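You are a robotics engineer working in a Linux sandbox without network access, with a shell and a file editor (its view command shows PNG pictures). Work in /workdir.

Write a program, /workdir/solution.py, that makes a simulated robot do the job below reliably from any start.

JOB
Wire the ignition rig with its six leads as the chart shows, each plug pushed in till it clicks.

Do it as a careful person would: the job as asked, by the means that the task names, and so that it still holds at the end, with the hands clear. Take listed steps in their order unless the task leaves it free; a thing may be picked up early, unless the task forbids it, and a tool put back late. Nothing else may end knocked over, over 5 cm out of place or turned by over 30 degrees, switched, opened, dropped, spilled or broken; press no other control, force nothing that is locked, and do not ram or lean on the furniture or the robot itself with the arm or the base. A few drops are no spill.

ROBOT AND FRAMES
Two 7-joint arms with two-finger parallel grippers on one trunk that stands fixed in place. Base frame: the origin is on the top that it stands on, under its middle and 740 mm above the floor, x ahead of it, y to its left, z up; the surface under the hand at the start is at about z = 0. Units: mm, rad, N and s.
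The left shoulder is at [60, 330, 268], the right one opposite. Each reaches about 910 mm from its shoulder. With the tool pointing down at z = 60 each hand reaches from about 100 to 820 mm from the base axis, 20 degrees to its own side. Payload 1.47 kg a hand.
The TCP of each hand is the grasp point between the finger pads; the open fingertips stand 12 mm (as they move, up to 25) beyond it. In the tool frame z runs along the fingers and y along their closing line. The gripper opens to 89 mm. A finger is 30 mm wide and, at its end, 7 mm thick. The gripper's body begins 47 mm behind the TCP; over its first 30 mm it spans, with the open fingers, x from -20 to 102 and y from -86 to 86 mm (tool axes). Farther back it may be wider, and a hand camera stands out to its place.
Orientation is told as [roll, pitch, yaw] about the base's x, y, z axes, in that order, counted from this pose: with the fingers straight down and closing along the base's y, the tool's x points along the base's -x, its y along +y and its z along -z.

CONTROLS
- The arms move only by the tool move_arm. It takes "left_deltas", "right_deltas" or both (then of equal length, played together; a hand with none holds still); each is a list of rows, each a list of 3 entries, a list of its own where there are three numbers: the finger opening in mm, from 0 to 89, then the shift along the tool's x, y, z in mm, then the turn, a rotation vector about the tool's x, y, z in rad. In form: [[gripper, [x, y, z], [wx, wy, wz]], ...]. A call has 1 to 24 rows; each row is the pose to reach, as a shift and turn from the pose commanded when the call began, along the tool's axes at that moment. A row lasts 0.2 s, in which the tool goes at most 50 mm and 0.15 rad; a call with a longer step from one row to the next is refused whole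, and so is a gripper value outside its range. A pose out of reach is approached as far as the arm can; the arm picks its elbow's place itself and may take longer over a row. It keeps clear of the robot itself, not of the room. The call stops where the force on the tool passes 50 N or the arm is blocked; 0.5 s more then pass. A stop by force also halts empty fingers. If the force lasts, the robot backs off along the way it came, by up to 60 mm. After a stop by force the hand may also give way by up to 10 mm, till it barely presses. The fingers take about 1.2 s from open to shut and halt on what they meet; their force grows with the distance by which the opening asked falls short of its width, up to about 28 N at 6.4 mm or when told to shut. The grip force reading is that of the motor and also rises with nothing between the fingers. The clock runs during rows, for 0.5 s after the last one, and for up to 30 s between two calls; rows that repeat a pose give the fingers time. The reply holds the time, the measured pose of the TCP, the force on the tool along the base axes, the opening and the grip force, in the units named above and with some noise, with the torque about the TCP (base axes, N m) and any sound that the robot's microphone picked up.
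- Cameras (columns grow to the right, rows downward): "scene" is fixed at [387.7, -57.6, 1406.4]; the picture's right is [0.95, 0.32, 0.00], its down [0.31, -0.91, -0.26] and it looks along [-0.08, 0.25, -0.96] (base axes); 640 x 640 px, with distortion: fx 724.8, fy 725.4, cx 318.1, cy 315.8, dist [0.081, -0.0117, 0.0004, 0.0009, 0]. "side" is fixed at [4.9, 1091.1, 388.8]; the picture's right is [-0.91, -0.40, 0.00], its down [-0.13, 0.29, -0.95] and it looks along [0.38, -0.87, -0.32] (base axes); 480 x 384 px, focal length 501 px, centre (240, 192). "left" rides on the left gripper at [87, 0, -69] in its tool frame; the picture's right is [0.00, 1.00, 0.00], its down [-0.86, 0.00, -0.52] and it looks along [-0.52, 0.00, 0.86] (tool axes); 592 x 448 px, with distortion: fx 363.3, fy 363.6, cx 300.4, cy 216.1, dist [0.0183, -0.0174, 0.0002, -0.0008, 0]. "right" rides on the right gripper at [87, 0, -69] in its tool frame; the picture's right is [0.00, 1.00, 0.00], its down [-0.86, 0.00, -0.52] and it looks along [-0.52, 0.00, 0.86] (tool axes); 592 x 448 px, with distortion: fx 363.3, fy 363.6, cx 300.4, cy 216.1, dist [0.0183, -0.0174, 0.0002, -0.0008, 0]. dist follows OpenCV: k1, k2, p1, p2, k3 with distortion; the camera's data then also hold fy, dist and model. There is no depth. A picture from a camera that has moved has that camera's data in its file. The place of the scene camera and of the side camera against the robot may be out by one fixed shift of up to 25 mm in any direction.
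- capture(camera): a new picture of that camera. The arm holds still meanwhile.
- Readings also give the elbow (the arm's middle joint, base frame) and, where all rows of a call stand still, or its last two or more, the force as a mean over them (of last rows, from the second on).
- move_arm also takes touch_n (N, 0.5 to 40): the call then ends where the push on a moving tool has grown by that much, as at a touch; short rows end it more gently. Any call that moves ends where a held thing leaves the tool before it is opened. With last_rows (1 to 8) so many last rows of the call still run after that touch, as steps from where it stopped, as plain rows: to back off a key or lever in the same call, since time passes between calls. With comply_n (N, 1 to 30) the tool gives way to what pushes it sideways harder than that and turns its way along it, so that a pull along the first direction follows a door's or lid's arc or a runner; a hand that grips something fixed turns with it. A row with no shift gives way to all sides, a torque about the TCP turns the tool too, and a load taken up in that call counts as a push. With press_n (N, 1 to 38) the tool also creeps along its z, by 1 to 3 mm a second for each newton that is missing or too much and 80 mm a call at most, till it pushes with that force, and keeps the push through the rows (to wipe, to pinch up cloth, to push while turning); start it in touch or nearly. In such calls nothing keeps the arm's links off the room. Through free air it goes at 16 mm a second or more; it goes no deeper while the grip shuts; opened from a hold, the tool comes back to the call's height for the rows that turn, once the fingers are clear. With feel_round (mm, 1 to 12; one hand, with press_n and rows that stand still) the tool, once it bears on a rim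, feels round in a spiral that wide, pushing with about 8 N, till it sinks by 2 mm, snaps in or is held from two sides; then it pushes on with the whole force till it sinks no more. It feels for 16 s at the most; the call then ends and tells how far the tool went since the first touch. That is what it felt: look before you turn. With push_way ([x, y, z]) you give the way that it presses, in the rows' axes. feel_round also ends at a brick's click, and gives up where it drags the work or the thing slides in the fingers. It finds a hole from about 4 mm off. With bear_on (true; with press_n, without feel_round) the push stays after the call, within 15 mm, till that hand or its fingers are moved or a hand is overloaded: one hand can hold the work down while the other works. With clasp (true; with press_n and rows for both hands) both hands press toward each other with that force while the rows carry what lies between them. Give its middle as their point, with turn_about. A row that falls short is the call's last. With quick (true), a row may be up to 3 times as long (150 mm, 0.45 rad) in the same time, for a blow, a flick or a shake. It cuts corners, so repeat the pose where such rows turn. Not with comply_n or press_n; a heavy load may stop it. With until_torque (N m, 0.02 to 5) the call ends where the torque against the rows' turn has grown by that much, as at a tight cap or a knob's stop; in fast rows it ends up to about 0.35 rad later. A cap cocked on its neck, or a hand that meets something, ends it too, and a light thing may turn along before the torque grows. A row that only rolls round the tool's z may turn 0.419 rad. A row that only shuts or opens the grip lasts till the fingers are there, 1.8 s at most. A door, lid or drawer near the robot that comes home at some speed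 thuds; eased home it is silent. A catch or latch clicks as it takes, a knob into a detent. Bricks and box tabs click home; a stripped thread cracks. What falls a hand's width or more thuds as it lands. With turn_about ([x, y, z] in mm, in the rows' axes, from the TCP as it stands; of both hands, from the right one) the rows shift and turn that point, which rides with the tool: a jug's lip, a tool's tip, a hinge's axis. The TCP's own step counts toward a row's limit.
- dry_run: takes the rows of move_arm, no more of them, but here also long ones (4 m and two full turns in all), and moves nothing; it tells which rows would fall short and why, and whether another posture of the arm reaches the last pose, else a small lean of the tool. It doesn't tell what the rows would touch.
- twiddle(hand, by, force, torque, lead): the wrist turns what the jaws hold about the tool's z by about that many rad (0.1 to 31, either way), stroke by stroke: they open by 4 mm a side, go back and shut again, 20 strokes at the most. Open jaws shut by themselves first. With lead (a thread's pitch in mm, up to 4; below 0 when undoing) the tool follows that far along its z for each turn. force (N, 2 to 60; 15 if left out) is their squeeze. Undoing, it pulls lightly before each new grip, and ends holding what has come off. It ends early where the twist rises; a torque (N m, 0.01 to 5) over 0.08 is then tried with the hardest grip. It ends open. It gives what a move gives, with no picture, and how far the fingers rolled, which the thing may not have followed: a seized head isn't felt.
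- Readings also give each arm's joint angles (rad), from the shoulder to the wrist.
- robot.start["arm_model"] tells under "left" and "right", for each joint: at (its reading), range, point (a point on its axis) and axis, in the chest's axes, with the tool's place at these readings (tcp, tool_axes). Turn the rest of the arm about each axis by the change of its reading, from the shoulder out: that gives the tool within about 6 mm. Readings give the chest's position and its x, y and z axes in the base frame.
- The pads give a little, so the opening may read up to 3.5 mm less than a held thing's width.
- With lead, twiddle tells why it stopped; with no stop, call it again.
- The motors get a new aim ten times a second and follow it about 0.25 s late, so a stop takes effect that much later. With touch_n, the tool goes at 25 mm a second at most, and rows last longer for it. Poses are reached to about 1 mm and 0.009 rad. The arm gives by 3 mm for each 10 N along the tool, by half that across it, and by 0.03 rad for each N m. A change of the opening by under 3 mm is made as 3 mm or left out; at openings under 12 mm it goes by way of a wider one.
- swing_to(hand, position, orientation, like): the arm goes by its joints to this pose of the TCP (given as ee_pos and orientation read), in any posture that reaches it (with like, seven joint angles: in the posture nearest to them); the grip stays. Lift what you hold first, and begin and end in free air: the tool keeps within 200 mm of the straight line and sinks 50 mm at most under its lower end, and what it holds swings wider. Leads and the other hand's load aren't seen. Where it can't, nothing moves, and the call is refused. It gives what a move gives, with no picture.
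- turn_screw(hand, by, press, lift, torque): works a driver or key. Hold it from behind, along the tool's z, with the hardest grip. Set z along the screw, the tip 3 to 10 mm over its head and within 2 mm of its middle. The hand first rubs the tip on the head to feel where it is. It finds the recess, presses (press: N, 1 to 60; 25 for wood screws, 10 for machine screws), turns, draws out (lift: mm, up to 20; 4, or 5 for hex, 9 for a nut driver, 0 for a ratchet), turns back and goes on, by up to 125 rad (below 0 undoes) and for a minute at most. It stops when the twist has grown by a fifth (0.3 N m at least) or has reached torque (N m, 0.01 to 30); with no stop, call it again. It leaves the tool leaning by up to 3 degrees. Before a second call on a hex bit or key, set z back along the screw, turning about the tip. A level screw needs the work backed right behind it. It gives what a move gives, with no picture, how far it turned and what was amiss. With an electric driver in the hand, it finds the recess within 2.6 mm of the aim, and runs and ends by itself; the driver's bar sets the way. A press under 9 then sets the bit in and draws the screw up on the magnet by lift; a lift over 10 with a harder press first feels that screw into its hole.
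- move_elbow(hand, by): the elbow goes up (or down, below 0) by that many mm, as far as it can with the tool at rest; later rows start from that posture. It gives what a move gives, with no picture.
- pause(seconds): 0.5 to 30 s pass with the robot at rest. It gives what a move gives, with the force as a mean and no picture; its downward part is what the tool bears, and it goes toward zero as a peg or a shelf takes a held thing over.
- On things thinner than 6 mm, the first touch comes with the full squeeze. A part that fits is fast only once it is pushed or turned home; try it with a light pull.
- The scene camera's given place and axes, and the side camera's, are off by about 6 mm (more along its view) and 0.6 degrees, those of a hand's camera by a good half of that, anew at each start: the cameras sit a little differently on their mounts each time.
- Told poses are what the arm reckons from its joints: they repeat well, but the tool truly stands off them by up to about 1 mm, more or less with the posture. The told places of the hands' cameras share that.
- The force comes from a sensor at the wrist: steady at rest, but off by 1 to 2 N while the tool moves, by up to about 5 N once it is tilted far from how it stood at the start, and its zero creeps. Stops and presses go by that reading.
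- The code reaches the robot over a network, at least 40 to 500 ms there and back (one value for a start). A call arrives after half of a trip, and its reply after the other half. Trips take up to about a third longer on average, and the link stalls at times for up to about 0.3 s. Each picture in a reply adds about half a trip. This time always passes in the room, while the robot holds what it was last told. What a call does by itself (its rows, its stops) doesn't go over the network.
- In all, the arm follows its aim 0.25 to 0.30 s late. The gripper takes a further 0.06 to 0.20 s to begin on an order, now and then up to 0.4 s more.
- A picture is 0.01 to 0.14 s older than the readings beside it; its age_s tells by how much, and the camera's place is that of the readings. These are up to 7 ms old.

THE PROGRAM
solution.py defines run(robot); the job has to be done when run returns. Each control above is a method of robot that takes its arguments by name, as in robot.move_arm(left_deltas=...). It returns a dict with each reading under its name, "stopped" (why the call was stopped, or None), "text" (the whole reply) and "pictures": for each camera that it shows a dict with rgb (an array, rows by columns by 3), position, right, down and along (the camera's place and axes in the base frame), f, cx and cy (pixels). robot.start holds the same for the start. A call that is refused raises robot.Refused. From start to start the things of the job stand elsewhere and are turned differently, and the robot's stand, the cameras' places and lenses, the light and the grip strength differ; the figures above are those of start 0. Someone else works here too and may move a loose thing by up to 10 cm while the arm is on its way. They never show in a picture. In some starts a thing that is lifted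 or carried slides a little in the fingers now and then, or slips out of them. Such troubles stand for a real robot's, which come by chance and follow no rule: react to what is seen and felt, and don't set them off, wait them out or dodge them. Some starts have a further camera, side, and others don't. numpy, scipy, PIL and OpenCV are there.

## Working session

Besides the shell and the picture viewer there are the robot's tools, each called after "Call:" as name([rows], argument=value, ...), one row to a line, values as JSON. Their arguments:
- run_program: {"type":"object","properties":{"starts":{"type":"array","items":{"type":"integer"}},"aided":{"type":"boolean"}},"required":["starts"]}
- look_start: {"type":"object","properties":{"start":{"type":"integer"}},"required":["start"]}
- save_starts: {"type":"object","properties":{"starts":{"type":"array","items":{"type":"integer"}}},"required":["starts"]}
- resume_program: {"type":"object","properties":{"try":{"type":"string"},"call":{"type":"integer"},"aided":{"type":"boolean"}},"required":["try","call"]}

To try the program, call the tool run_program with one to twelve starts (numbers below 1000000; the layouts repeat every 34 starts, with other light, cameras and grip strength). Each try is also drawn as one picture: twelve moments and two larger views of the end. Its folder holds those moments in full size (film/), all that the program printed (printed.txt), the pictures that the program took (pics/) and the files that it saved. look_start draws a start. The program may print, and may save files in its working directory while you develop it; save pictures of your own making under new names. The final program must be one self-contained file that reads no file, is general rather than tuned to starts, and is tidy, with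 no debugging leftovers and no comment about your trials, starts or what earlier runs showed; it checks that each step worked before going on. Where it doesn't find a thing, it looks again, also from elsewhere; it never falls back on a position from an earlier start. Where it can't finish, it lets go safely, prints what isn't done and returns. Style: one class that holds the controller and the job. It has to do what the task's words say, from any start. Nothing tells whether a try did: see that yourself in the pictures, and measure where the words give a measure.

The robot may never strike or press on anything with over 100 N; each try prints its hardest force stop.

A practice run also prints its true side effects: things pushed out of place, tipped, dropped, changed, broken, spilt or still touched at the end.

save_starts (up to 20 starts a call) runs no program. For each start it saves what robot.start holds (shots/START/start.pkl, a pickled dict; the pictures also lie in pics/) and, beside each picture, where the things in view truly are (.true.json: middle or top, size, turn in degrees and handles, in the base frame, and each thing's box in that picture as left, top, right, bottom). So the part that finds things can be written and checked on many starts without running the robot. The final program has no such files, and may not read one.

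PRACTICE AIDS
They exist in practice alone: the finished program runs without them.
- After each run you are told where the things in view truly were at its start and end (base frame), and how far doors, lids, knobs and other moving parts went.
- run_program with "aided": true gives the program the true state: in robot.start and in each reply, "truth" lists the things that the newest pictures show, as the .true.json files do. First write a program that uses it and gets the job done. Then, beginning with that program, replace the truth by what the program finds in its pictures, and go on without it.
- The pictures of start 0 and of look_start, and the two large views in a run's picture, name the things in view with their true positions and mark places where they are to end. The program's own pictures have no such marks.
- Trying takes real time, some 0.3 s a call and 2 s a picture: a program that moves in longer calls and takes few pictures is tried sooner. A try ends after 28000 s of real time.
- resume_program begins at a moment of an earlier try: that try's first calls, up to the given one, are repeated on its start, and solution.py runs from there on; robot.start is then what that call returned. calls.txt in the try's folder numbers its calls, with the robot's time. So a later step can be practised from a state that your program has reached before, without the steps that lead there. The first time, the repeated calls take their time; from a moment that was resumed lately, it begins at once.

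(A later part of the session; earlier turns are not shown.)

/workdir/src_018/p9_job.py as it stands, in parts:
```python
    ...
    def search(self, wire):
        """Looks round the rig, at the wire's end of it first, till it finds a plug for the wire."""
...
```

```bash
cd /workdir; for d in runs/019_start*; do echo "== $d"; grep -aE "LIFTED|RESEAT|GONE|NO PLAN|Not done|ODD" $d/printed.txt | sed 's/array//g; s/ \+/ /g' | cut -c1-700; done
```

```text
== runs/019_start100
 160.2 ODD STOP [] [ 0. -0.5 0.3] [0.1 1.9 7.02] [-1.39 0.28 1.07 2.75 1.08 -0.41 2.25]
 162.5 ODD STOP [] [-0.4 -0.4 0. ] [-0.23 -1.73 -7.3 ] [-1.52 -0.06 1.22 2.79 1.21 -0.08 2.28]
1930.4 LIFTED {'B': ([ nan, 1. , 0.92, 0.81]), '1': ([ nan, 2.1 , nan, 0.22]), 'A': ([0.54, 0.85, nan, 1.27]), '2': ([ nan, 0.53, nan]), 'battery': ([ nan, nan, -1.49, 0.7 ]), '3V': ([ nan, 0.22, 0.24]), 'C': ([ nan, nan, 0.74, 0.92]), '4': ([ nan, 0.49, 0.23, nan]), 'D': ([0.62, 0.2 , nan]), '3': ([ nan, 0.12, nan]), 'switch': ([-0.23, -0. , 0.34]), 'SW': ([ nan, 0.05, -0.02])}
== runs/019_start68
 412.7 ODD STOP ['stopped in row 6 (left hand): the held thing left the tool; the commanded pose is now the measured one'] [ 0.8 0.6 -0.2] [ -2.22 34.44 -14.13] [-0.56 -0.29 0.24 2.63 -0.25 1.14 1.68]
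1432.4 LIFTED {'B': ([ nan, 1.11, 1.29, 1.23]), '1': ([nan, nan, nan]), 'A': ([ nan, 0.25, nan, 0.31]), '2': ([ nan, 0.48, nan, 1.01]), 'battery': ([ 2.22, 2.11, -1.61, 1.14]), '3V': ([ nan, 0.23, 0.62]), 'C': ([ nan, 1.36, 1.27, 1.75]), '4': ([ nan, -0.13, nan]), 'D': ([0.07, 0.02, nan]), '3': ([nan, nan, nan]), 'switch': ([0.86, 0.83, 1.69]), 'SW': ([ nan, 0.41, -0.01])}
== runs/019_start70
 294.8 ODD STOP [] [-0.1 0. -0.2] [-3.3 -3.7 1.6] [ 1.33 -1.25 -0.48 2.73 -0.56 1.67 -1.08]
 304.2 GONE 1
2389.0 LIFTED {'B': ([ nan, 0.66, -0.04, 0.01]), '1': ([ nan, -0.08, nan, nan]), 'A': ([1.77, 0.94, 0.85, 1.39]), '2': ([ nan, 0.03, nan, nan]), 'battery': ([1.12, 0.36, 0.43, 0.15]), '3V': ([ nan, -0.06, -0.16]), 'C': ([ nan, 0.49, 0.07, 0.07]), '4': ([ nan, 0.01, nan, nan]), 'D': ([0.42, 0.41, 0.29]), '3': ([ nan, 0.02, nan, nan]), 'switch': ([0.43, 0.12, 0.65]), 'SW': ([ nan, -0.02, 0.61])}
== runs/019_start73
1599.2 GONE switch
1819.9 LIFTED {'B': ([ nan, 0.81, 0.68, 0.44]), '1': ([nan, nan]), 'A': ([0.92, 1.46, nan, 0.92]), '2': ([nan, nan]), 'battery': ([ 0.48, -0.39, 0.25]), '3V': ([ nan, 0.16]), 'C': ([0.36, 0.67, 1.08]), '4': ([-0.38, nan]), 'D': ([ nan, 0.79, nan]), '3': ([ nan, 0.09, nan]), 'switch': ([ nan, -0.04, 0.71]), 'SW': ([ nan, 0.63])}
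== runs/019_start80
1189.4 LIFTED {'B': ([ nan, 0.49, 0.78, 0.47]), '1': ([ nan, 0.63, nan]), 'A': ([-0.04, 0.08, nan, -0.04]), '2': ([ nan, 0.13, nan]), 'battery': ([0.56, 0.53, 0.09, 0.22]), '3V': ([ nan, 0.14, 0.14]), 'C': ([ nan, -0.02, 0.4 , 0.1 ]), '4': ([ nan, 0.16, nan]), 'D': ([0.02, 0.3 , nan]), '3': ([ nan, 0.23, nan]), 'switch': ([-0.19, 5.34, 0.27]), 'SW': ([ nan, -0.06, 0.27])}
== runs/019_start81
1792.9 LIFTED {'B': ([0.58, 0.44, 0.23, 0.08]), '1': ([1.41, nan, nan]), 'A': ([ 1.11, 0.36, -0.04]), '2': ([0.78, nan, nan, nan]), 'battery': ([0.59, nan, 0.36]), '3V': ([-0.08, -0.29]), 'C': ([0.47, nan, 0.21, 0.12]), '4': ([1.3, nan, nan]), 'D': ([0.32, 0.68, 0.02]), '3': ([-0.03, nan, nan]), 'switch': ([1.17, 0.91, 0.99, 0.22]), 'SW': ([0.85, nan, 0.32])}
== runs/019_start82
1365.1 LIFTED {'B': ([-0.69, 0.02, 0.03, -0.22]), '1': ([nan, nan]), 'A': ([0.25, 0.84, nan, 0.69]), '2': ([ nan, nan, 0.07]), 'battery': ([ 0.93, -0.98, 0.07]), '3V': ([ nan, 0.22]), 'C': ([-0.71, 0.03, -0.38]), '4': ([ nan, 0.16]), 'D': ([ nan, -0.19, nan]), '3': ([ nan, 0.06, 0.07, nan]), 'switch': ([ nan, -0.35, -0.22]), 'SW': ([ nan, 0.33])}
== runs/019_start85
1335.3 LIFTED {'B': ([ nan, -0.32, 0.2 , 1. ]), '1': ([nan, nan, nan]), 'A': ([1.23, 0.12, 0.99, 1.29]), '2': ([nan, nan, nan, nan]), 'battery': ([1.09, 1.69, 2.97, 2.5 ]), '3V': ([ nan, -0.4, -0. ]), 'C': ([ nan, 0.15, 1.79, 0.94]), '4': ([ nan, 2.23, nan, nan]), 'D': ([ 0.07, 2.81, -0.17]), '3': ([nan, nan, nan, nan]), 'switch': ([2.39, 3.21, 1.45]), 'SW': ([ nan, 1.23, -0.11])}
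1335.3 RESEAT 4 2.2335190796162863
1483.1 LIFTED {'B': ([0.62, 0.19, 0.13, 1.03]), '1': ([nan, nan, nan, nan]), 'A': ([ nan, 1.11, 1.28]), '2': ([nan, nan, nan, nan]), 'battery': ([ nan, 2.98, 2.67]), '3V': ([-0.04, 0.08]), 'C': ([1.67, nan, 1.67, 0.91]), 'D': ([ 0.99, 0.69, 3.82, -0.35]), '3': ([nan, nan, nan, nan]), 'switch': ([0.96, 2.21, 3.97, 1.49]), 'SW': ([ nan, nan, -0.07]), '4': ([0.87, nan, nan, nan])}
1483.1 RESEAT battery 2.673098464262118
1623.0 LIFTED {'B': ([0.68, 0. , 0.02, 0.89]), '1': ([nan, nan, nan, nan]), 'A': ([ nan, 1.08, 1.15]), '2': ([nan, nan, nan, nan]), '3V': ([-0.08, -0.11]), 'C': ([1.58, nan, 1.73, 0.86]), 'D': ([ 0.93, 0.41, 2.27, -0.13]), '3': ([nan, nan, nan, nan]), 'switch': ([1.68, 1.49, 2.92, 1.59]), 'SW': ([ nan, nan, -0.02]), '4': ([0.54, nan, nan, nan]), 'battery': ([ nan, 2.09, 2.01])}
1623.0 RESEAT battery 2.014665106115636
1762.3 LIFTED {'B': ([ 0.54, -0.25, 0.04, 1.23]), '1': ([nan, nan, nan, nan]), 'A': ([ nan, 0.96, 1.62]), '2': ([nan, nan, nan, nan]), '3V': ([0.03, 0. ]), 'C': ([1.97, nan, 1.8 , 0.97]), 'D': ([ 1.04, 0.44, 1.87, -0.26]), '3': ([nan, nan, nan, nan]), 'switch': ([1.22, 0.96, 2.92, 1.66]), 'SW': ([ nan, nan, -0.17]), '4': ([0.32, nan, nan, nan]), 'battery': ([ nan, 1.77, 2.06])}
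1762.3 RESEAT battery 1.7730986264302757
Not done: the red lead from battery to 3V.
== runs/019_start91
1627.6 LIFTED {'B': ([ nan, 0.75, 0.97, 1.1 ]), '1': ([ nan, 0.04, nan]), 'A': ([-0.15, 0.36, nan, 0.1 ]), '2': ([ nan, -0.24, nan]), 'battery': ([ nan, -0.2 , nan, -0.04]), '3V': ([ nan, -0.04, nan, nan]), 'C': ([ nan, 0.43, 0.46, 0.52]), '4': ([ nan, nan, 0.03]), 'D': ([0.1 , 0.03, nan]), '3': ([ nan, 0.02, nan]), 'switch': ([-0.17, 0.27, 0.74]), 'SW': ([ 0.27, -0.14])}
== runs/019_start92
1228.4 ODD STOP ['right hand out of reach, approached as far as the arm can: row 16 (row 16: the arm is stretched; short by 10.0 mm and 0.0 rad)'] [-0.1 -1.1 -0.7] [ -0.61 -2.36 -38.5 ] [ 1.2 1.13 0.12 0.38 -0.11 1.64 0.21]
1567.9 LIFTED {'B': ([-0.02, 0.35, 0.31, 0.74]), '1': ([ nan, -0.07, nan, nan]), 'A': ([-0.04, 0.13, nan, 0.33]), '2': ([nan, nan, nan, nan]), 'battery': ([0.95, 0.62, nan, 0.48]), '3V': ([ nan, 0.41, nan, nan]), 'C': ([ 0.44, -0.31, -0.16]), '4': ([0.05, nan, nan]), 'D': ([ 0.11, 0.03, -0.04]), '3': ([ nan, 0.17, nan, nan]), 'switch': ([-0.27, 0.29]), 'SW': ([ 0.12, -0.11])}
== runs/019_start93
2157.1 LIFTED {'B': ([ nan, 1.12, 1.21]), '1': ([ nan, 0.95, nan]), 'A': ([-0.32, nan, 0.05, -0.79]), '2': ([nan, nan, nan, nan]), 'battery': ([ 0.53, -0.42, 0.6 , -1.34]), '3V': ([ nan, 1.08, 0.79]), 'C': ([-0.09, 0.14, 0.16, -0.29]), '4': ([ nan, -0.02, nan]), 'D': ([0.28, 0.13, 0.25]), '3': ([ nan, -0.36, nan, nan]), 'switch': ([-0.79, nan, -0.23]), 'SW': ([0. , 0.16])}
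== runs/019_start96
1499.0 LIFTED {'B': ([ nan, 1.79, 1.04, nan]), '1': ([ nan, 0.11, nan, nan]), 'A': ([1.99, 1.74, 1.77, 2.64]), '2': ([ nan, 0.99, nan, nan]), 'battery': ([ nan, 3.03, 0.43, 1.72]), '3V': ([ nan, -0.04, 0.59, nan]), 'C': ([ nan, nan, 0.37, 0.95]), '4': ([ nan, 0.71, nan, nan]), 'D': ([0.24, 0.31, 0.16]), '3': ([nan, nan, nan, nan]), 'switch': ([0.17, nan, 1.07]), 'SW': ([ nan, 0.09, 0.39])}
1499.0 RESEAT A 1.7437411107917242
1632.8 LIFTED {'B': ([0.91, 2.62, 1.29, nan]), '1': ([nan, nan, nan, nan]), '2': ([1.17, nan, nan, nan]), 'battery': ([ nan, 0.42, 2.12]), '3V': ([1.18, 0.67, nan]), 'C': ([0.92, nan, 0.86, 0.8 ]), '4': ([nan, nan, nan, nan]), 'D': ([ 0.1 , -0.03, 0.28, 0.13]), '3': ([nan, nan, nan, nan]), 'switch': ([ nan, -0.07, -0.11, 1.05]), 'SW': ([ nan, nan, nan, 0.01]), 'A': ([ nan, 0.32, 1.48])}
```

```bash
cd /workdir; for d in runs/019_start*; do echo "== $d" $(grep -ac "RAKE" $d/printed.txt) rakes $(grep -ac "LANE BLOCKED" $d/printed.txt) blocked $(grep -ac "CAUGHT" $d/printed.txt) caught $(grep -ac "SLID" $d/printed.txt) slid; grep -aE "RESULT|heard|AGAIN" $d/printed.txt | awk '{if($2=="RESULT") printf "%s:%s ",$3,substr($4,1,1); else if($2=="AGAIN") printf "again(%s) ",substr($3,1,1); else if ($3!="snap") printf "[%s] ",$3} END {print ""}'; done; ls runs/019_start82 | grep -v pkl
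```

```text
== runs/019_start100 0 rakes 0 blocked 3 caught 0 slid
B:T [pop] B:T None:T None:T 1:T A:T None:T 2:T battery:T None:T None:T 3V:T C:T 4:T D:T None:T 3:T switch:T SW:T 
== runs/019_start68 7 rakes 0 blocked 0 caught 1 slid
B:T 1:T A:T 2:T battery:F again(F) again(F) again(F) again(F) again(F) again(F) battery:F battery:T None:T 3V:T again(F) C:T 4:T again(F) D:T 3:T switch:T SW:T 
== runs/019_start70 1 rakes 0 blocked 7 caught 1 slid
B:T None:T 1:T [pop] [pop] B:T 1:T A:T None:T 2:T battery:T [pop] battery:T None:T 3V:T C:T [pop] C:T [pop] C:T None:T 4:T D:T None:T 3:T again(F) again(F) switch:F switch:T None:T SW:T 
== runs/019_start73 1 rakes 0 blocked 1 caught 0 slid
B:T again(F) 1:T None:T A:T 2:T battery:T None:T 3V:T C:T None:T 4:T D:T None:T 3:T None:T switch:T None:T [pop] None:T switch:T SW:T 
== runs/019_start80 0 rakes 0 blocked 1 caught 1 slid
B:T 1:T A:T 2:T battery:T 3V:T C:T None:T 4:T D:T None:T 3:T switch:T SW:T 
== runs/019_start81 16 rakes 0 blocked 1 caught 1 slid
again(F) again(F) B:T 1:T again(F) again(F) again(F) again(F) A:T None:T again(F) again(F) again(F) again(F) again(F) 2:T battery:T None:T again(F) 3V:T C:T None:T 4:T D:T None:T again(F) again(F) again(F) again(F) 3:T None:T switch:T SW:T 
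== runs/019_start82 4 rakes 1 blocked 0 caught 0 slid
B:T again(F) 1:T A:T 2:T battery:T 3V:T again(F) again(F) C:T None:T 4:T None:T again(F) D:T 3:T None:T None:T switch:T SW:T 
== runs/019_start85 2 rakes 0 blocked 0 caught 0 slid
B:T 1:T A:T None:T 2:T battery:T again(F) 3V:T again(F) C:T 4:T D:T None:T 3:T switch:T SW:T [pop] 4:T [pop] battery:T [pop] battery:T 
== runs/019_start91 0 rakes 0 blocked 0 caught 1 slid
B:T 1:T None:T A:T None:T 2:T None:T battery:T None:T 3V:T C:T 4:T None:T D:T None:T 3:T switch:T SW:T 
== runs/019_start92 6 rakes 0 blocked 1 caught 0 slid
B:T again(T) [pop] again(F) 1:T A:T None:T 2:T battery:T again(F) again(F) 3V:T again(F) C:T 4:T D:T 3:T None:T switch:T None:T again(F) SW:T 
== runs/019_start93 8 rakes 1 blocked 1 caught 2 slid
B:T 1:T A:T None:T [pop] again(T) [pop] again(F) again(T) [pop] again(F) again(T) [pop] A:T [pop] A:T [pop] A:T again(F) again(F) 2:T None:T battery:T 3V:T C:T None:T 4:T None:T D:T None:T again(T) [pop] 3:T switch:T SW:T 
== runs/019_start96 8 rakes 1 blocked 4 caught 1 slid
B:T None:T again(F) again(F) 1:T A:T again(F) again(F) again(F) again(F) again(F) again(F) 2:F 2:T battery:T None:T 3V:T C:T 4:T again(F) D:T 3:T switch:T None:T SW:T [pop] A:T 
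calls.txt
film
film.png
pics
printed.txt
solution.py
```

```bash
cd /workdir; grep -a -n -A400 "^1[23][0-9][0-9].*RESULT SW" runs/019_start85/printed.txt | grep -aE "look|socket|rise|LIFTED|refined" | head -110 | cut -c1-150 | awk '/socket/{s=$0; next} /rise/{print s, "|", $0; next} {print}' | sed 's/ \+/ /g'; cat shot.py
```

```text
540-1261.2 look left [-116. -167. 20.] cost 0.5
554-1270.7 look left [-25. 100. 40.] cost 0.6
568-1281.9 look left [ -25. -100. 40.] cost 0.4
581-1295.4 look left [-25. 100. 55.] cost 2.2
595-1307.3 socket [-0.61 -0.22 -0.42] 3 | 596-1307.3 rise [-0.09 0. 1.23] 0.92 1 pic 148 []
598-1307.3 socket [-0.2 -0.45 -0.24] 3 | 599-1307.3 rise [ 0.14 -0.03 1.09] 0.74 1 pic 148 []
605-1307.3 look left [ -25. -100. 55.] cost 1.4
619-1315.0 socket [-0.36 0.24 -0.08] 3 | 620-1315.0 rise [-0.01 0.2 -0.32] 0.90 3 pic 151 []
621-1315.0 socket [0.01 0.75 0.14] 11 | 622-1315.0 rise [ 0.09 0.11 -1.63] 0.41 3 pic 151 []
623-1315.0 socket [-0.26 0.31 0.2 ] 1 | 624-1315.0 rise [ 0.07 -0.05 0.12] 0.78 2 pic 151 []
625-1315.0 socket [-0.02 0.86 0.04] 14 | 626-1315.0 rise [-0.29 0.31 -0.16] 0.51 2 pic 151 []
627-1315.0 socket [0.21 0.05 0.14] 1 | 628-1315.0 rise [ 0.24 -0.06 1.69] 0.77 2 pic 151 []
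629-1315.0 socket [0.01 0.64 0.23] 8 | 630-1315.0 rise [-0.37 0.18 -0.4 ] 0.58 3 pic 151 []
631-1315.0 socket [-0.14 0.63 0.04] 4 | 632-1315.0 rise [-0.07 0.22 0.15] 0.72 2 pic 151 []
633-1315.0 socket [-0.08 0.95 0.05] 12 | 634-1315.0 rise [ 0.02 -0.11 2.23] 0.69 1 pic 151 []
635-1315.0 socket [-0.25 1.1 -0.07] 3 | 636-1315.0 rise [-0.2 0.05 0.07] 0.71 2 pic 151 []
637-1315.0 socket [-0.07 0.94 -0.05] 15 | 638-1315.0 rise [-0.06 0.07 -0.89] 0.47 2 pic 151 []
639-1315.0 socket [0.13 1.47 0.21] 3 | 640-1315.0 rise [-0.12 0.08 2.39] 0.64 2 pic 151 []
641-1315.0 socket [-0.08 0.97 0.14] 9 | 642-1315.0 rise [ 0.05 -0.06 1.23] 0.89 1 pic 151 []
643-1315.0 look left [-25. 90. 55.] cost 1.1
657-1325.8 socket [ 0.28 -0.5 0.91] 3 | 658-1325.8 rise [ 0.03 -0.04 0.2 ] 0.87 3 pic 154 []
659-1325.8 socket [ 0.26 -0.3 1.49] 5 | 660-1325.8 rise [ 0.18 -0.05 -0.48] 0.29 3 pic 154 []
661-1325.8 socket [ 0.4 -0.7 0.36] 3 | 662-1325.8 rise [0.1 0.34 0.99] 0.76 2 pic 154 []
663-1325.8 socket [ 0.22 -0.28 1.53] 6 | 664-1325.8 rise [-0.05 0.04 0.31] 0.24 3 pic 154 []
665-1325.8 socket [0. 0. 0.] 0 | 666-1325.8 rise [ 0.52 -0.13 2.97] 0.85 2 pic 154 []
667-1325.8 socket [ 0.22 -0.36 1.39] 4 | 668-1325.8 rise [-0.04 0.1 -0. ] 0.80 3 pic 154 []
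669-1325.8 socket [ 0.09 -0.59 1.05] 2 | 670-1325.8 rise [ 0.14 -0.01 1.79] 0.90 3 pic 154 []
671-1325.8 socket [ 0.16 -0.09 1.54] 4 | 672-1325.8 rise [-0.04 0.03 0.87] 0.47 3 pic 154 []
673-1325.8 socket [-0.17 0.08 -0.16] 1 | 674-1325.8 rise [0.05 0. 2.81] 0.68 3 pic 154 []
675-1325.8 socket [ 0.22 -0.28 1.53] 6 | 676-1325.8 rise [0.05 0.05 0.37] 0.26 3 pic 154 []
677-1325.8 socket [-0.17 0.08 -0.16] 1 | 678-1325.8 rise [0.07 0. 3.21] 0.81 3 pic 154 []
679-1325.8 look left [-25. -90. 55.] cost 0.7
693-1335.3 socket [-0.13 0.2 0.19] 1 | 694-1335.3 rise [0.33 0.05 1. ] 0.93 3 pic 157 []
695-1335.3 socket [-0.16 0.18 0.22] 1 | 696-1335.3 rise [0.24 0. 1.29] 0.76 3 pic 157 []
697-1335.3 socket [0.51 0.31 1.12] 9 | 698-1335.3 rise [0.3 0.03 0.68] 0.23 3 pic 157 []
699-1335.3 socket [-0.3 0.09 0.24] 1 | 700-1335.3 rise [0.44 0.04 2.5 ] 0.75 3 pic 157 []
701-1335.3 socket [0.09 0.56 1.01] 3 | 702-1335.3 rise [0.25 0.25 0.94] 0.79 3 pic 157 []
703-1335.3 socket [0.54 0.73 0.99] 8 | 704-1335.3 rise [-0.02 0.15 -0.19] 0.30 3 pic 157 []
705-1335.3 socket [0.26 1.46 0.68] 3 | 706-1335.3 rise [ 0.4 0.4 -0.17] 0.79 2 pic 157 []
707-1335.3 socket [0.53 0.66 0.99] 10 | 708-1335.3 rise [0.05 0.1 0.42] 0.33 3 pic 157 []
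709-1335.3 socket [0. 0. 0.] 0 | 710-1335.3 rise [0.53 0.7 1.45] 0.60 2 pic 157 []
711-1335.3 socket [0.51 0.76 0.96] 7 | 712-1335.3 rise [ 0.15 0.16 -0.11] 0.78 3 pic 157 []
713-1335.3 LIFTED {'B': array([ nan, -0.32, 0.2 , 1. ]), '1': array([nan, nan, nan]), 'A': array([1.23, 0.12, 0.99, 1.29]), '2': array([nan, na
739-1403.2 look left [-48. -41. 30.] cost 0.7
751-1413.4 look left [-25. 100. 40.] cost 0.6
766-1425.7 look left [ -25. -100. 40.] cost 0.3
780-1439.2 look left [-25. 100. 55.] cost 2.5
793-1454.4 socket [ 0.21 -0.77 0.57] 3 | 794-1454.4 rise [0.08 0.04 0.62] 0.81 1 pic 175 []
795-1454.4 socket [ 0.15 -0.91 0.75] 11 | 796-1454.4 rise [0.06 0.01 0.03] 0.45 1 pic 175 []
798-1454.4 socket [ 0.1 -0.78 1.04] 14 | 799-1454.4 rise [0.12 0.02 0.42] 0.38 1 pic 175 []
801-1454.4 socket [ 0.13 -0.98 0.53] 8 | 802-1454.4 rise [-0.13 -0.05 -0.04] 0.83 1 pic 175 []
803-1454.4 socket [ 0.18 -0.76 1.05] 3 | 804-1454.4 rise [0.04 0.17 1.67] 0.94 3 pic 175 []
805-1454.4 socket [ 0.15 -0.67 1.43] 1 | 806-1454.4 rise [-0.06 -0.01 0.99] 0.96 3 pic 175 []
807-1454.4 socket [ 0.18 -0.5 1.48] 15 | 808-1454.4 rise [-0.22 -0.01 1.09] 0.39 1 pic 175 []
809-1454.4 socket [ 0.24 -0.67 1.22] 2 | 810-1454.4 rise [-0.02 -0.01 0.96] 0.91 3 pic 175 []
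import sys,glob,cv2,numpy as np
run=sys.argv[1]
fs=sorted((f for f in glob.glob(f'/workdir/runs/{run}/pics/*.png') if not f.split('/')[-1].startswith('000')),key=lambda f:int(f.split('/')[-1].split('_')[0]))
ims=[]
for k in sys.argv[2:]:
    im=cv2.imread(fs[int(k)-1]); cv2.putText(im,k+' '+fs[int(k)-1].split('/')[-1],(5,20),0,0.6,(0,255,255),2); ims.append(im)
while len(ims)%3: ims.append(ims[0]*0)
cv2.imwrite('/workdir/v/shot.png',np.vstack([np.hstack(ims[i:i+3]) for i in range(0,len(ims),3)]))
```

```bash
cd /workdir; cat t_top.py; python t_top.py 019 13
```

```text
import sys,glob,json,pickle,re,numpy as np,cv2
from PIL import Image
import dev
run=sys.argv[1]; out=[]
for d in sorted(glob.glob(f'runs/{run}_start*')):
    pics=sorted(glob.glob(d+'/pics/*_[lr]*.png'),key=lambda p:int(re.search(r'pics/(\d+)',p).group(1)))
    pics=[p for p in pics if not p.split('/')[-1].startswith('000')]
    k=int(sys.argv[2]) if len(sys.argv)>2 else -1
    im=cv2.imread(pics[k]); cv2.putText(im,d[5:],(5,20),0,0.7,(0,255,255),2); out.append(im)
while len(out)%4: out.append(0*out[0])
cv2.imwrite('v/top.png',cv2.resize(np.vstack([np.hstack(out[i:i+4]) for i in range(0,len(out),4)]),None,fx=0.82,fy=0.82,interpolation=cv2.INTER_AREA))
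```

View /workdir/runs/019_start82/film.png

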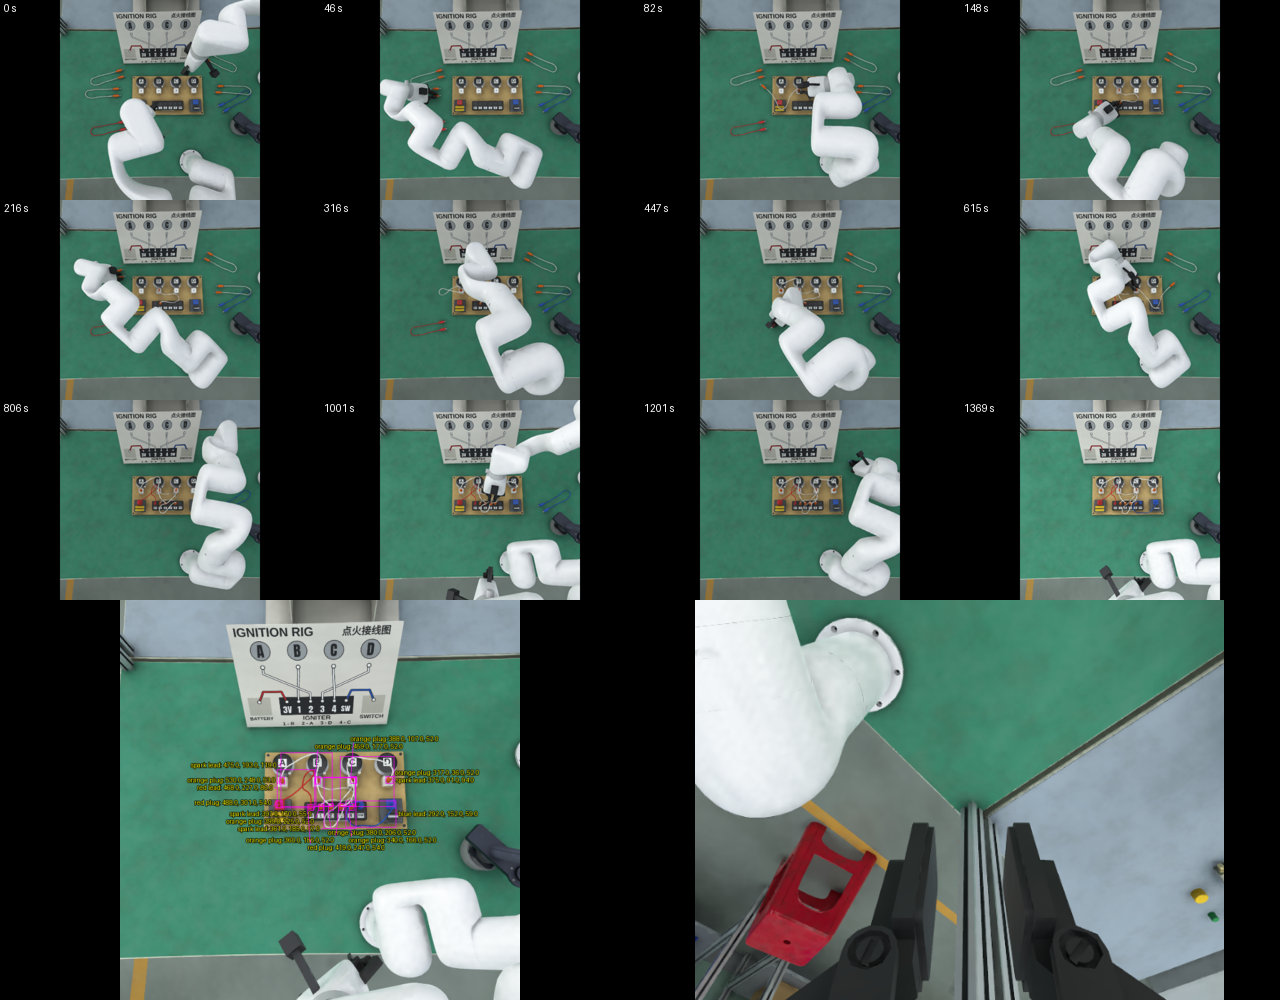

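```bash
cd /workdir; python t_top.py 019 -8
```

```text
(no output)
```

View /workdir/v/top.png

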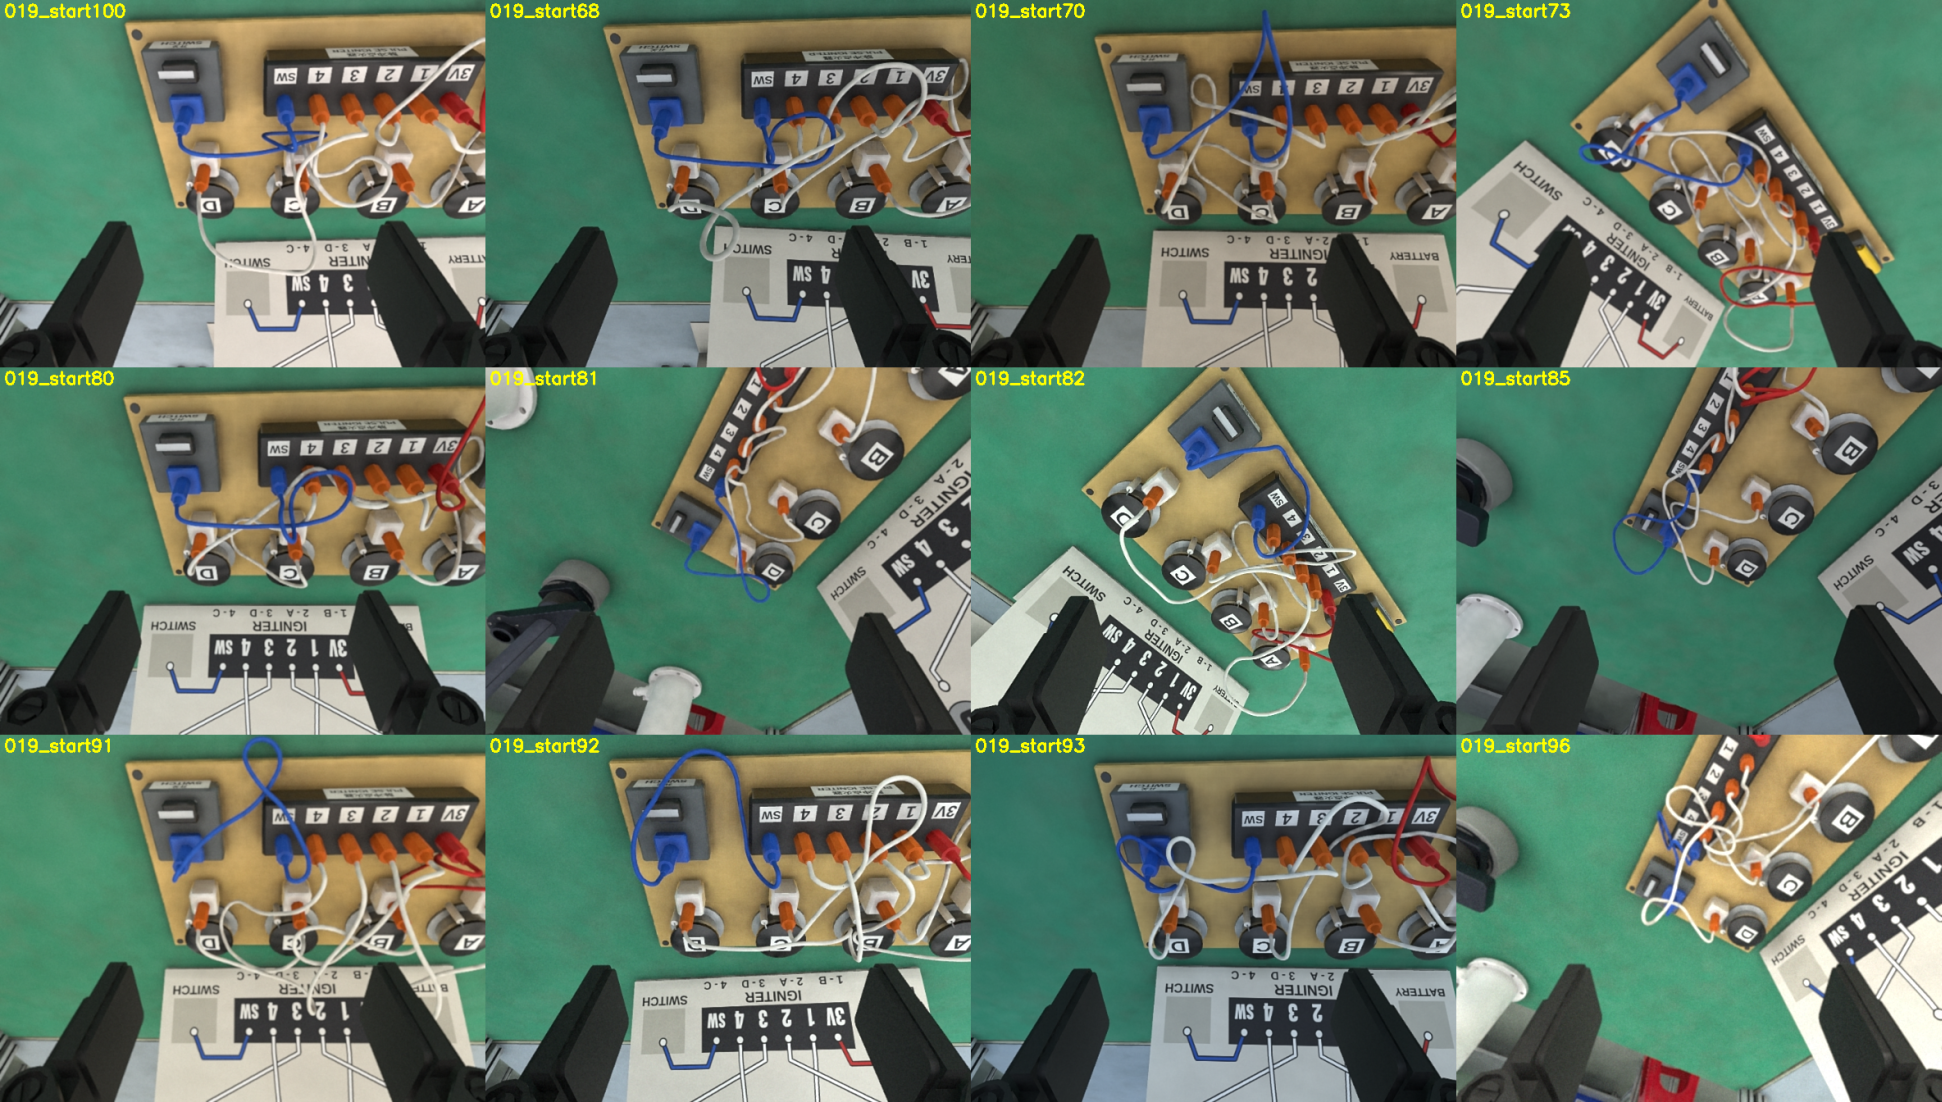

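```bash
cd /workdir; cat src/p2a_rig.py | sed -n 1,116p; cat > t_ins.py <<'EOF'
from dev import *
import os
run=sys.argv[1]; data=[]
for d in sorted(glob.glob(f'runs/{run}_start*')):
    n=int(d.split('start')[1])
    L=open(d+'/printed.txt',errors='replace').read().split('\n')
    ks=sorted(int(f[-7:-4]) for f in glob.glob(d+'/stock*'))
    sets=[]; cur=None
    for l in L:
        if ' look ' in l: cur='55.]' in l
        m=re.search(r'rise .* pic (\d+)',l)
        if m and cur and int(m[1]) not in sets: sets.append(int(m[1]))
    for s in sets:
        k=max(k for k in ks if k<s); data.append((n,k,s))
print(len(data)); pickle.dump(data,open(f'v/ins_{run}.pkl','wb')); print(data)
EOF
python t_ins.py 019; ls shots | tr '\n' ' '
```

```text
    # ------------------------------------------------------------- the rig

    @staticmethod
    def rig_picture(x, y):
        """How the rig looks from above, at these places in its frame."""
        def box(cx, cy, hx, hy):
            return (abs(x - cx) < hx) & (abs(y - cy) < hy)

        image = np.zeros(x.shape + (3,), np.float32) + (55, 130, 95)
        image[box(0, 0, 114, 204)] = (190, 155, 80)
        image[box(-64, 0, 25, 86) | box(-62, 150, 38, 32) | box(-62, -150, 38, 32)] = (55, 57, 60)
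        image[box(LABEL_X, 0, 6, 80)] = (140, 140, 140)
        image[box(-78, 156, 15, 25)] = (205, 170, 35)
        image[box(*SOCKETS["battery"], 13, 13)] = (195, 50, 55)
        image[box(*SOCKETS["switch"], 13, 13)] = (45, 85, 195)
        for name in "ABCD":
            cx, cy = SOCKETS[name]
            image[np.hypot(x - CYLINDER_X, y - cy) < 28] = (45, 45, 45)
            image[box(CYLINDER_X, cy, 12, 12)] = (180, 180, 180)
            image[box(cx, cy, 13, 13)] = (235, 235, 230)
        return image

    def search_rig(self, view, step=6.0):
        """The rig's likeliest pose in one picture, with the match's score."""
        def channels(rgb):
            r, g, b = np.moveaxis(rgb, -1, 0)
            return np.float32(np.dstack([(r + g + b) / 4, r - g, (r + g) / 2 - b]))

        points = self.lattice([420, 0, MOUTH_Z - 5], [1, 0, 0], [0, 1, 0], 600, 840, step)
        ground = self.sample(cv2.GaussianBlur(view.rgb, (0, 0), 1.5), self.project(view, points), np.nan)
        seen = ~np.isnan(ground[..., 0])
        if seen.sum() < 500:
            return 0.0, None
        ground[~seen] = np.median(ground[seen], axis=0)
        ground = channels(ground)
        best = (0.0, None)
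        for yaw in np.radians(np.arange(-90, 91, 5)):
            reach = abs(self.turn(UP * yaw)) @ [120, 210, 0]
            local = self.lattice([0, 0, 0], [1, 0, 0], [0, 1, 0], reach[0], reach[1], step) @ self.turn(UP * yaw)
            pattern = cv2.GaussianBlur(channels(self.rig_picture(local[..., 0], local[..., 1])), (0, 0), 0.8)
            score, cell = self.peak(cv2.matchTemplate(ground, pattern, cv2.TM_CCOEFF_NORMED))
            if score > best[0]:
                best = (score, np.array([420 + cell[0] * step, cell[1] * step, 0.0, yaw]))
        return best

    @staticmethod
    def rig_marks():
        """The rig's small marks: place, half size of the pattern, and its brightness at (x, y)."""
        def disc(radius):
            return lambda x, y: np.clip((np.hypot(x, y) - radius) * 2, -1, 1)

        def ring(radius):
            return lambda x, y: np.exp(-((np.hypot(x, y) - radius) / 0.7) ** 2)

        def label(hx, hy):
            return lambda x, y: np.where((abs(x) < hx - 2) & (abs(y) < hy - 2), 0.3,
                                         np.clip(np.minimum(hx - abs(x), hy - abs(y)) * 2, -1, 1))

        marks = {}
        for name, (x, y) in SOCKETS.items():
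            if name in "ABCD":
                marks[name] = ((x, y, MOUTH_Z), 5.5, disc(2.4))
                marks["cylinder " + name] = ((CYLINDER_X, y, CYLINDER_Z), 18, label(12, 12))
            else:
                marks[name] = ((x, y, MOUTH_Z), 5.5, ring(2.7 if name.isdigit() else 3.6))
                if abs(y) < 100:
                    marks["label " + name] = ((LABEL_X, y, MOUTH_Z), 11, label(6.5, 9.3))
        for sx, sy in itertools.product((-1, 1), repeat=2):
            marks[f"screw {sx} {sy}"] = ((sx * SCREW[0], sy * SCREW[1], SCREW[2]), 6, disc(4))
        return marks

    def find_mark(self, view, mark, reach, least=0.6):
        """Where a mark of the rig is in the picture, or None."""
        place, half, brightness = mark
        step = max(0.35, reach / 25)
        local = self.lattice([0, 0, 0], [1, 0, 0], [0, 1, 0], half, half, step)
        pattern = cv2.GaussianBlur(np.float32(brightness(local[..., 0], local[..., 1])), (0, 0), 0.5 / step)
        points = self.from_rig(self.lattice(place, [1, 0, 0], [0, 1, 0], half + reach, half + reach, step))
        patch = self.sample(view.rgb[..., 1], self.project(view, points), np.nan)
        if np.isnan(patch).any():
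            return None
        score, cell = self.peak(cv2.matchTemplate(np.float32(patch), pattern, cv2.TM_CCOEFF_NORMED))
        if score < least:
            return None
        return self.project(view, self.from_rig(np.array(place) + [cell[0] * step, cell[1] * step, 0]))

    def sight_marks(self, view, reach):
        """The rig's marks that a picture shows, without those that disagree with the rest; None if too few."""
        found = [(mark[0], self.find_mark(view, mark, reach)) for name, mark in self.rig_marks().items()
                 if reach < 10 or name.startswith("cylinder")]
        found = [(place, pixel) for place, pixel in found if pixel is not None]
        if len(found) < 2:
            return None
        places, pixels = map(np.array, zip(*found))
        misses = pixels - self.project(view, self.from_rig(places))
        kept = np.linalg.norm(misses - np.median(misses, 0), axis=1) < reach / 2
        camera = Item(**{**vars(view), "rgb": None, "maps": None})
        return Item(view=camera, places=places[kept], pixels=pixels[kept]) if kept.sum() >= 2 else None

    def fit_rig(self, sightings):
        """Fits the rig's pose and the mounts of the hands' cameras to marks that were sighted.

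        The marks of one picture share the arm's error, so their common miss counts for less."""
        def misses(x):
            mounts = dict(zip(HANDS, x[4:].reshape(2, 6)))
            errors = [self.project(seen.view, self.from_rig(seen.places, x[:4]), mounts[seen.view.name]) - seen.pixels
                      for seen in sightings]
            errors = [(error - (1 - (1 + 8 * len(error)) ** -0.5) * error.mean(0)).ravel() / 0.2 for error in errors]
            return np.concatenate(errors + [x[4:] / np.tile(np.repeat([3, 0.006], 3), 2), x[2:3]])

        guess = np.concatenate([self.rig] + [self.mount[hand] for hand in HANDS])
        fit = least_squares(misses, guess, loss="soft_l1", x_scale="jac", max_nfev=25).x
        self.rig, self.mount = fit[:4], dict(zip(HANDS, fit[4:].reshape(2, 6)))
        for socket, plug in self.seated.items():
            plug.front = self.mouth(socket)

67
[(100, 280, 283), (100, 280, 286), (100, 280, 289), (100, 280, 292), (68, 178, 181), (68, 178, 184), (68, 178, 187), (68, 178, 190), (70, 261, 264), (70, 261, 267), (70, 261, 270), (70, 261, 273), (73, 160, 163), (73, 160, 166), (73, 160, 169), (73, 193, 196), (73, 193, 199), (73, 193, 202), (73, 193, 205), (80, 141, 144), (80, 141, 147), (80, 141, 150), (80, 141, 153), (81, 190, 193), (81, 190, 196), (81, 190, 199), (81, 190, 202), (82, 162, 165), (82, 162, 168), (82, 162, 171), (82, 162, 174), (85, 145, 148), (85, 145, 151), (85, 145, 154), (85, 145, 157), (85, 172, 175), (85, 172, 178), (85, 172, 181), (85, 172, 184), (85, 199, 202), (85, 199, 205), (85, 199, 208), (85, 199, 211), (85, 226, 229), (85, 226, 232), (85, 226, 235), (85, 226, 238), (91, 184, 187), (91, 184, 190), (91, 184, 193), (91, 184, 196), (92, 157, 160), (92, 157, 163), (92, 157, 166), (92, 157, 169), (93, 232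, 235), (93, 232, 238), (93, 232, 241), (93, 232, 244), (96, 182, 185), (96, 182, 188), (96, 182, 191), (96, 182, 194), (96, 209, 212), (96, 209, 215), (96, 209, 218), (96, 209, 221)]
0 1 10 11 12 13 14 15 16 17 18 19 2 20 21 22 23 24 25 26 27 28 29 3 30 31 32 33 36 4 42 43 44 46 47 48 49 5 50 51 52 53 54 55 56 57 58 59 6 60 61 62 63 64 66 7 8 9 
```

Call:
save_starts(starts=[68,70,73,80,81,82,85,91,92,93,96,100])

```text
shots/68: start.pkl, pics/000_scene.true.json, pics/000_right.true.json, pics/000_left.true.json, pics/000_side.true.json
shots/70: start.pkl, pics/000_scene.true.json, pics/000_right.true.json, pics/000_left.true.json, pics/000_side.true.json
shots/73: start.pkl, pics/000_scene.true.json, pics/000_right.true.json, pics/000_left.true.json, pics/000_side.true.json
shots/80: start.pkl, pics/000_scene.true.json, pics/000_right.true.json, pics/000_left.true.json, pics/000_side.true.json
shots/81: start.pkl, pics/000_scene.true.json, pics/000_right.true.json, pics/000_left.true.json, pics/000_side.true.json
shots/82: start.pkl, pics/000_scene.true.json, pics/000_right.true.json, pics/000_left.true.json, pics/000_side.true.json
shots/85: start.pkl, pics/000_scene.true.json, pics/000_right.true.json, pics/000_left.true.json, pics/000_side.true.json
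shots/91: start.pkl, pics/000_scene.true.json, pics/000_right.true.json, pics/000_left.true.json, pics/000_side.true.json
shots/92: start.pkl, pics/000_scene.true.json, pics/000_right.true.json, pics/000_left.true.json, pics/000_side.true.json
shots/93: start.pkl, pics/000_scene.true.json, pics/000_right.true.json, pics/000_left.true.json, pics/000_side.true.json
shots/96: start.pkl, pics/000_scene.true.json, pics/000_right.true.json, pics/000_left.true.json, pics/000_side.true.json
shots/100: start.pkl, pics/000_scene.true.json, pics/000_right.true.json, pics/000_left.true.json, pics/000_side.true.json
```

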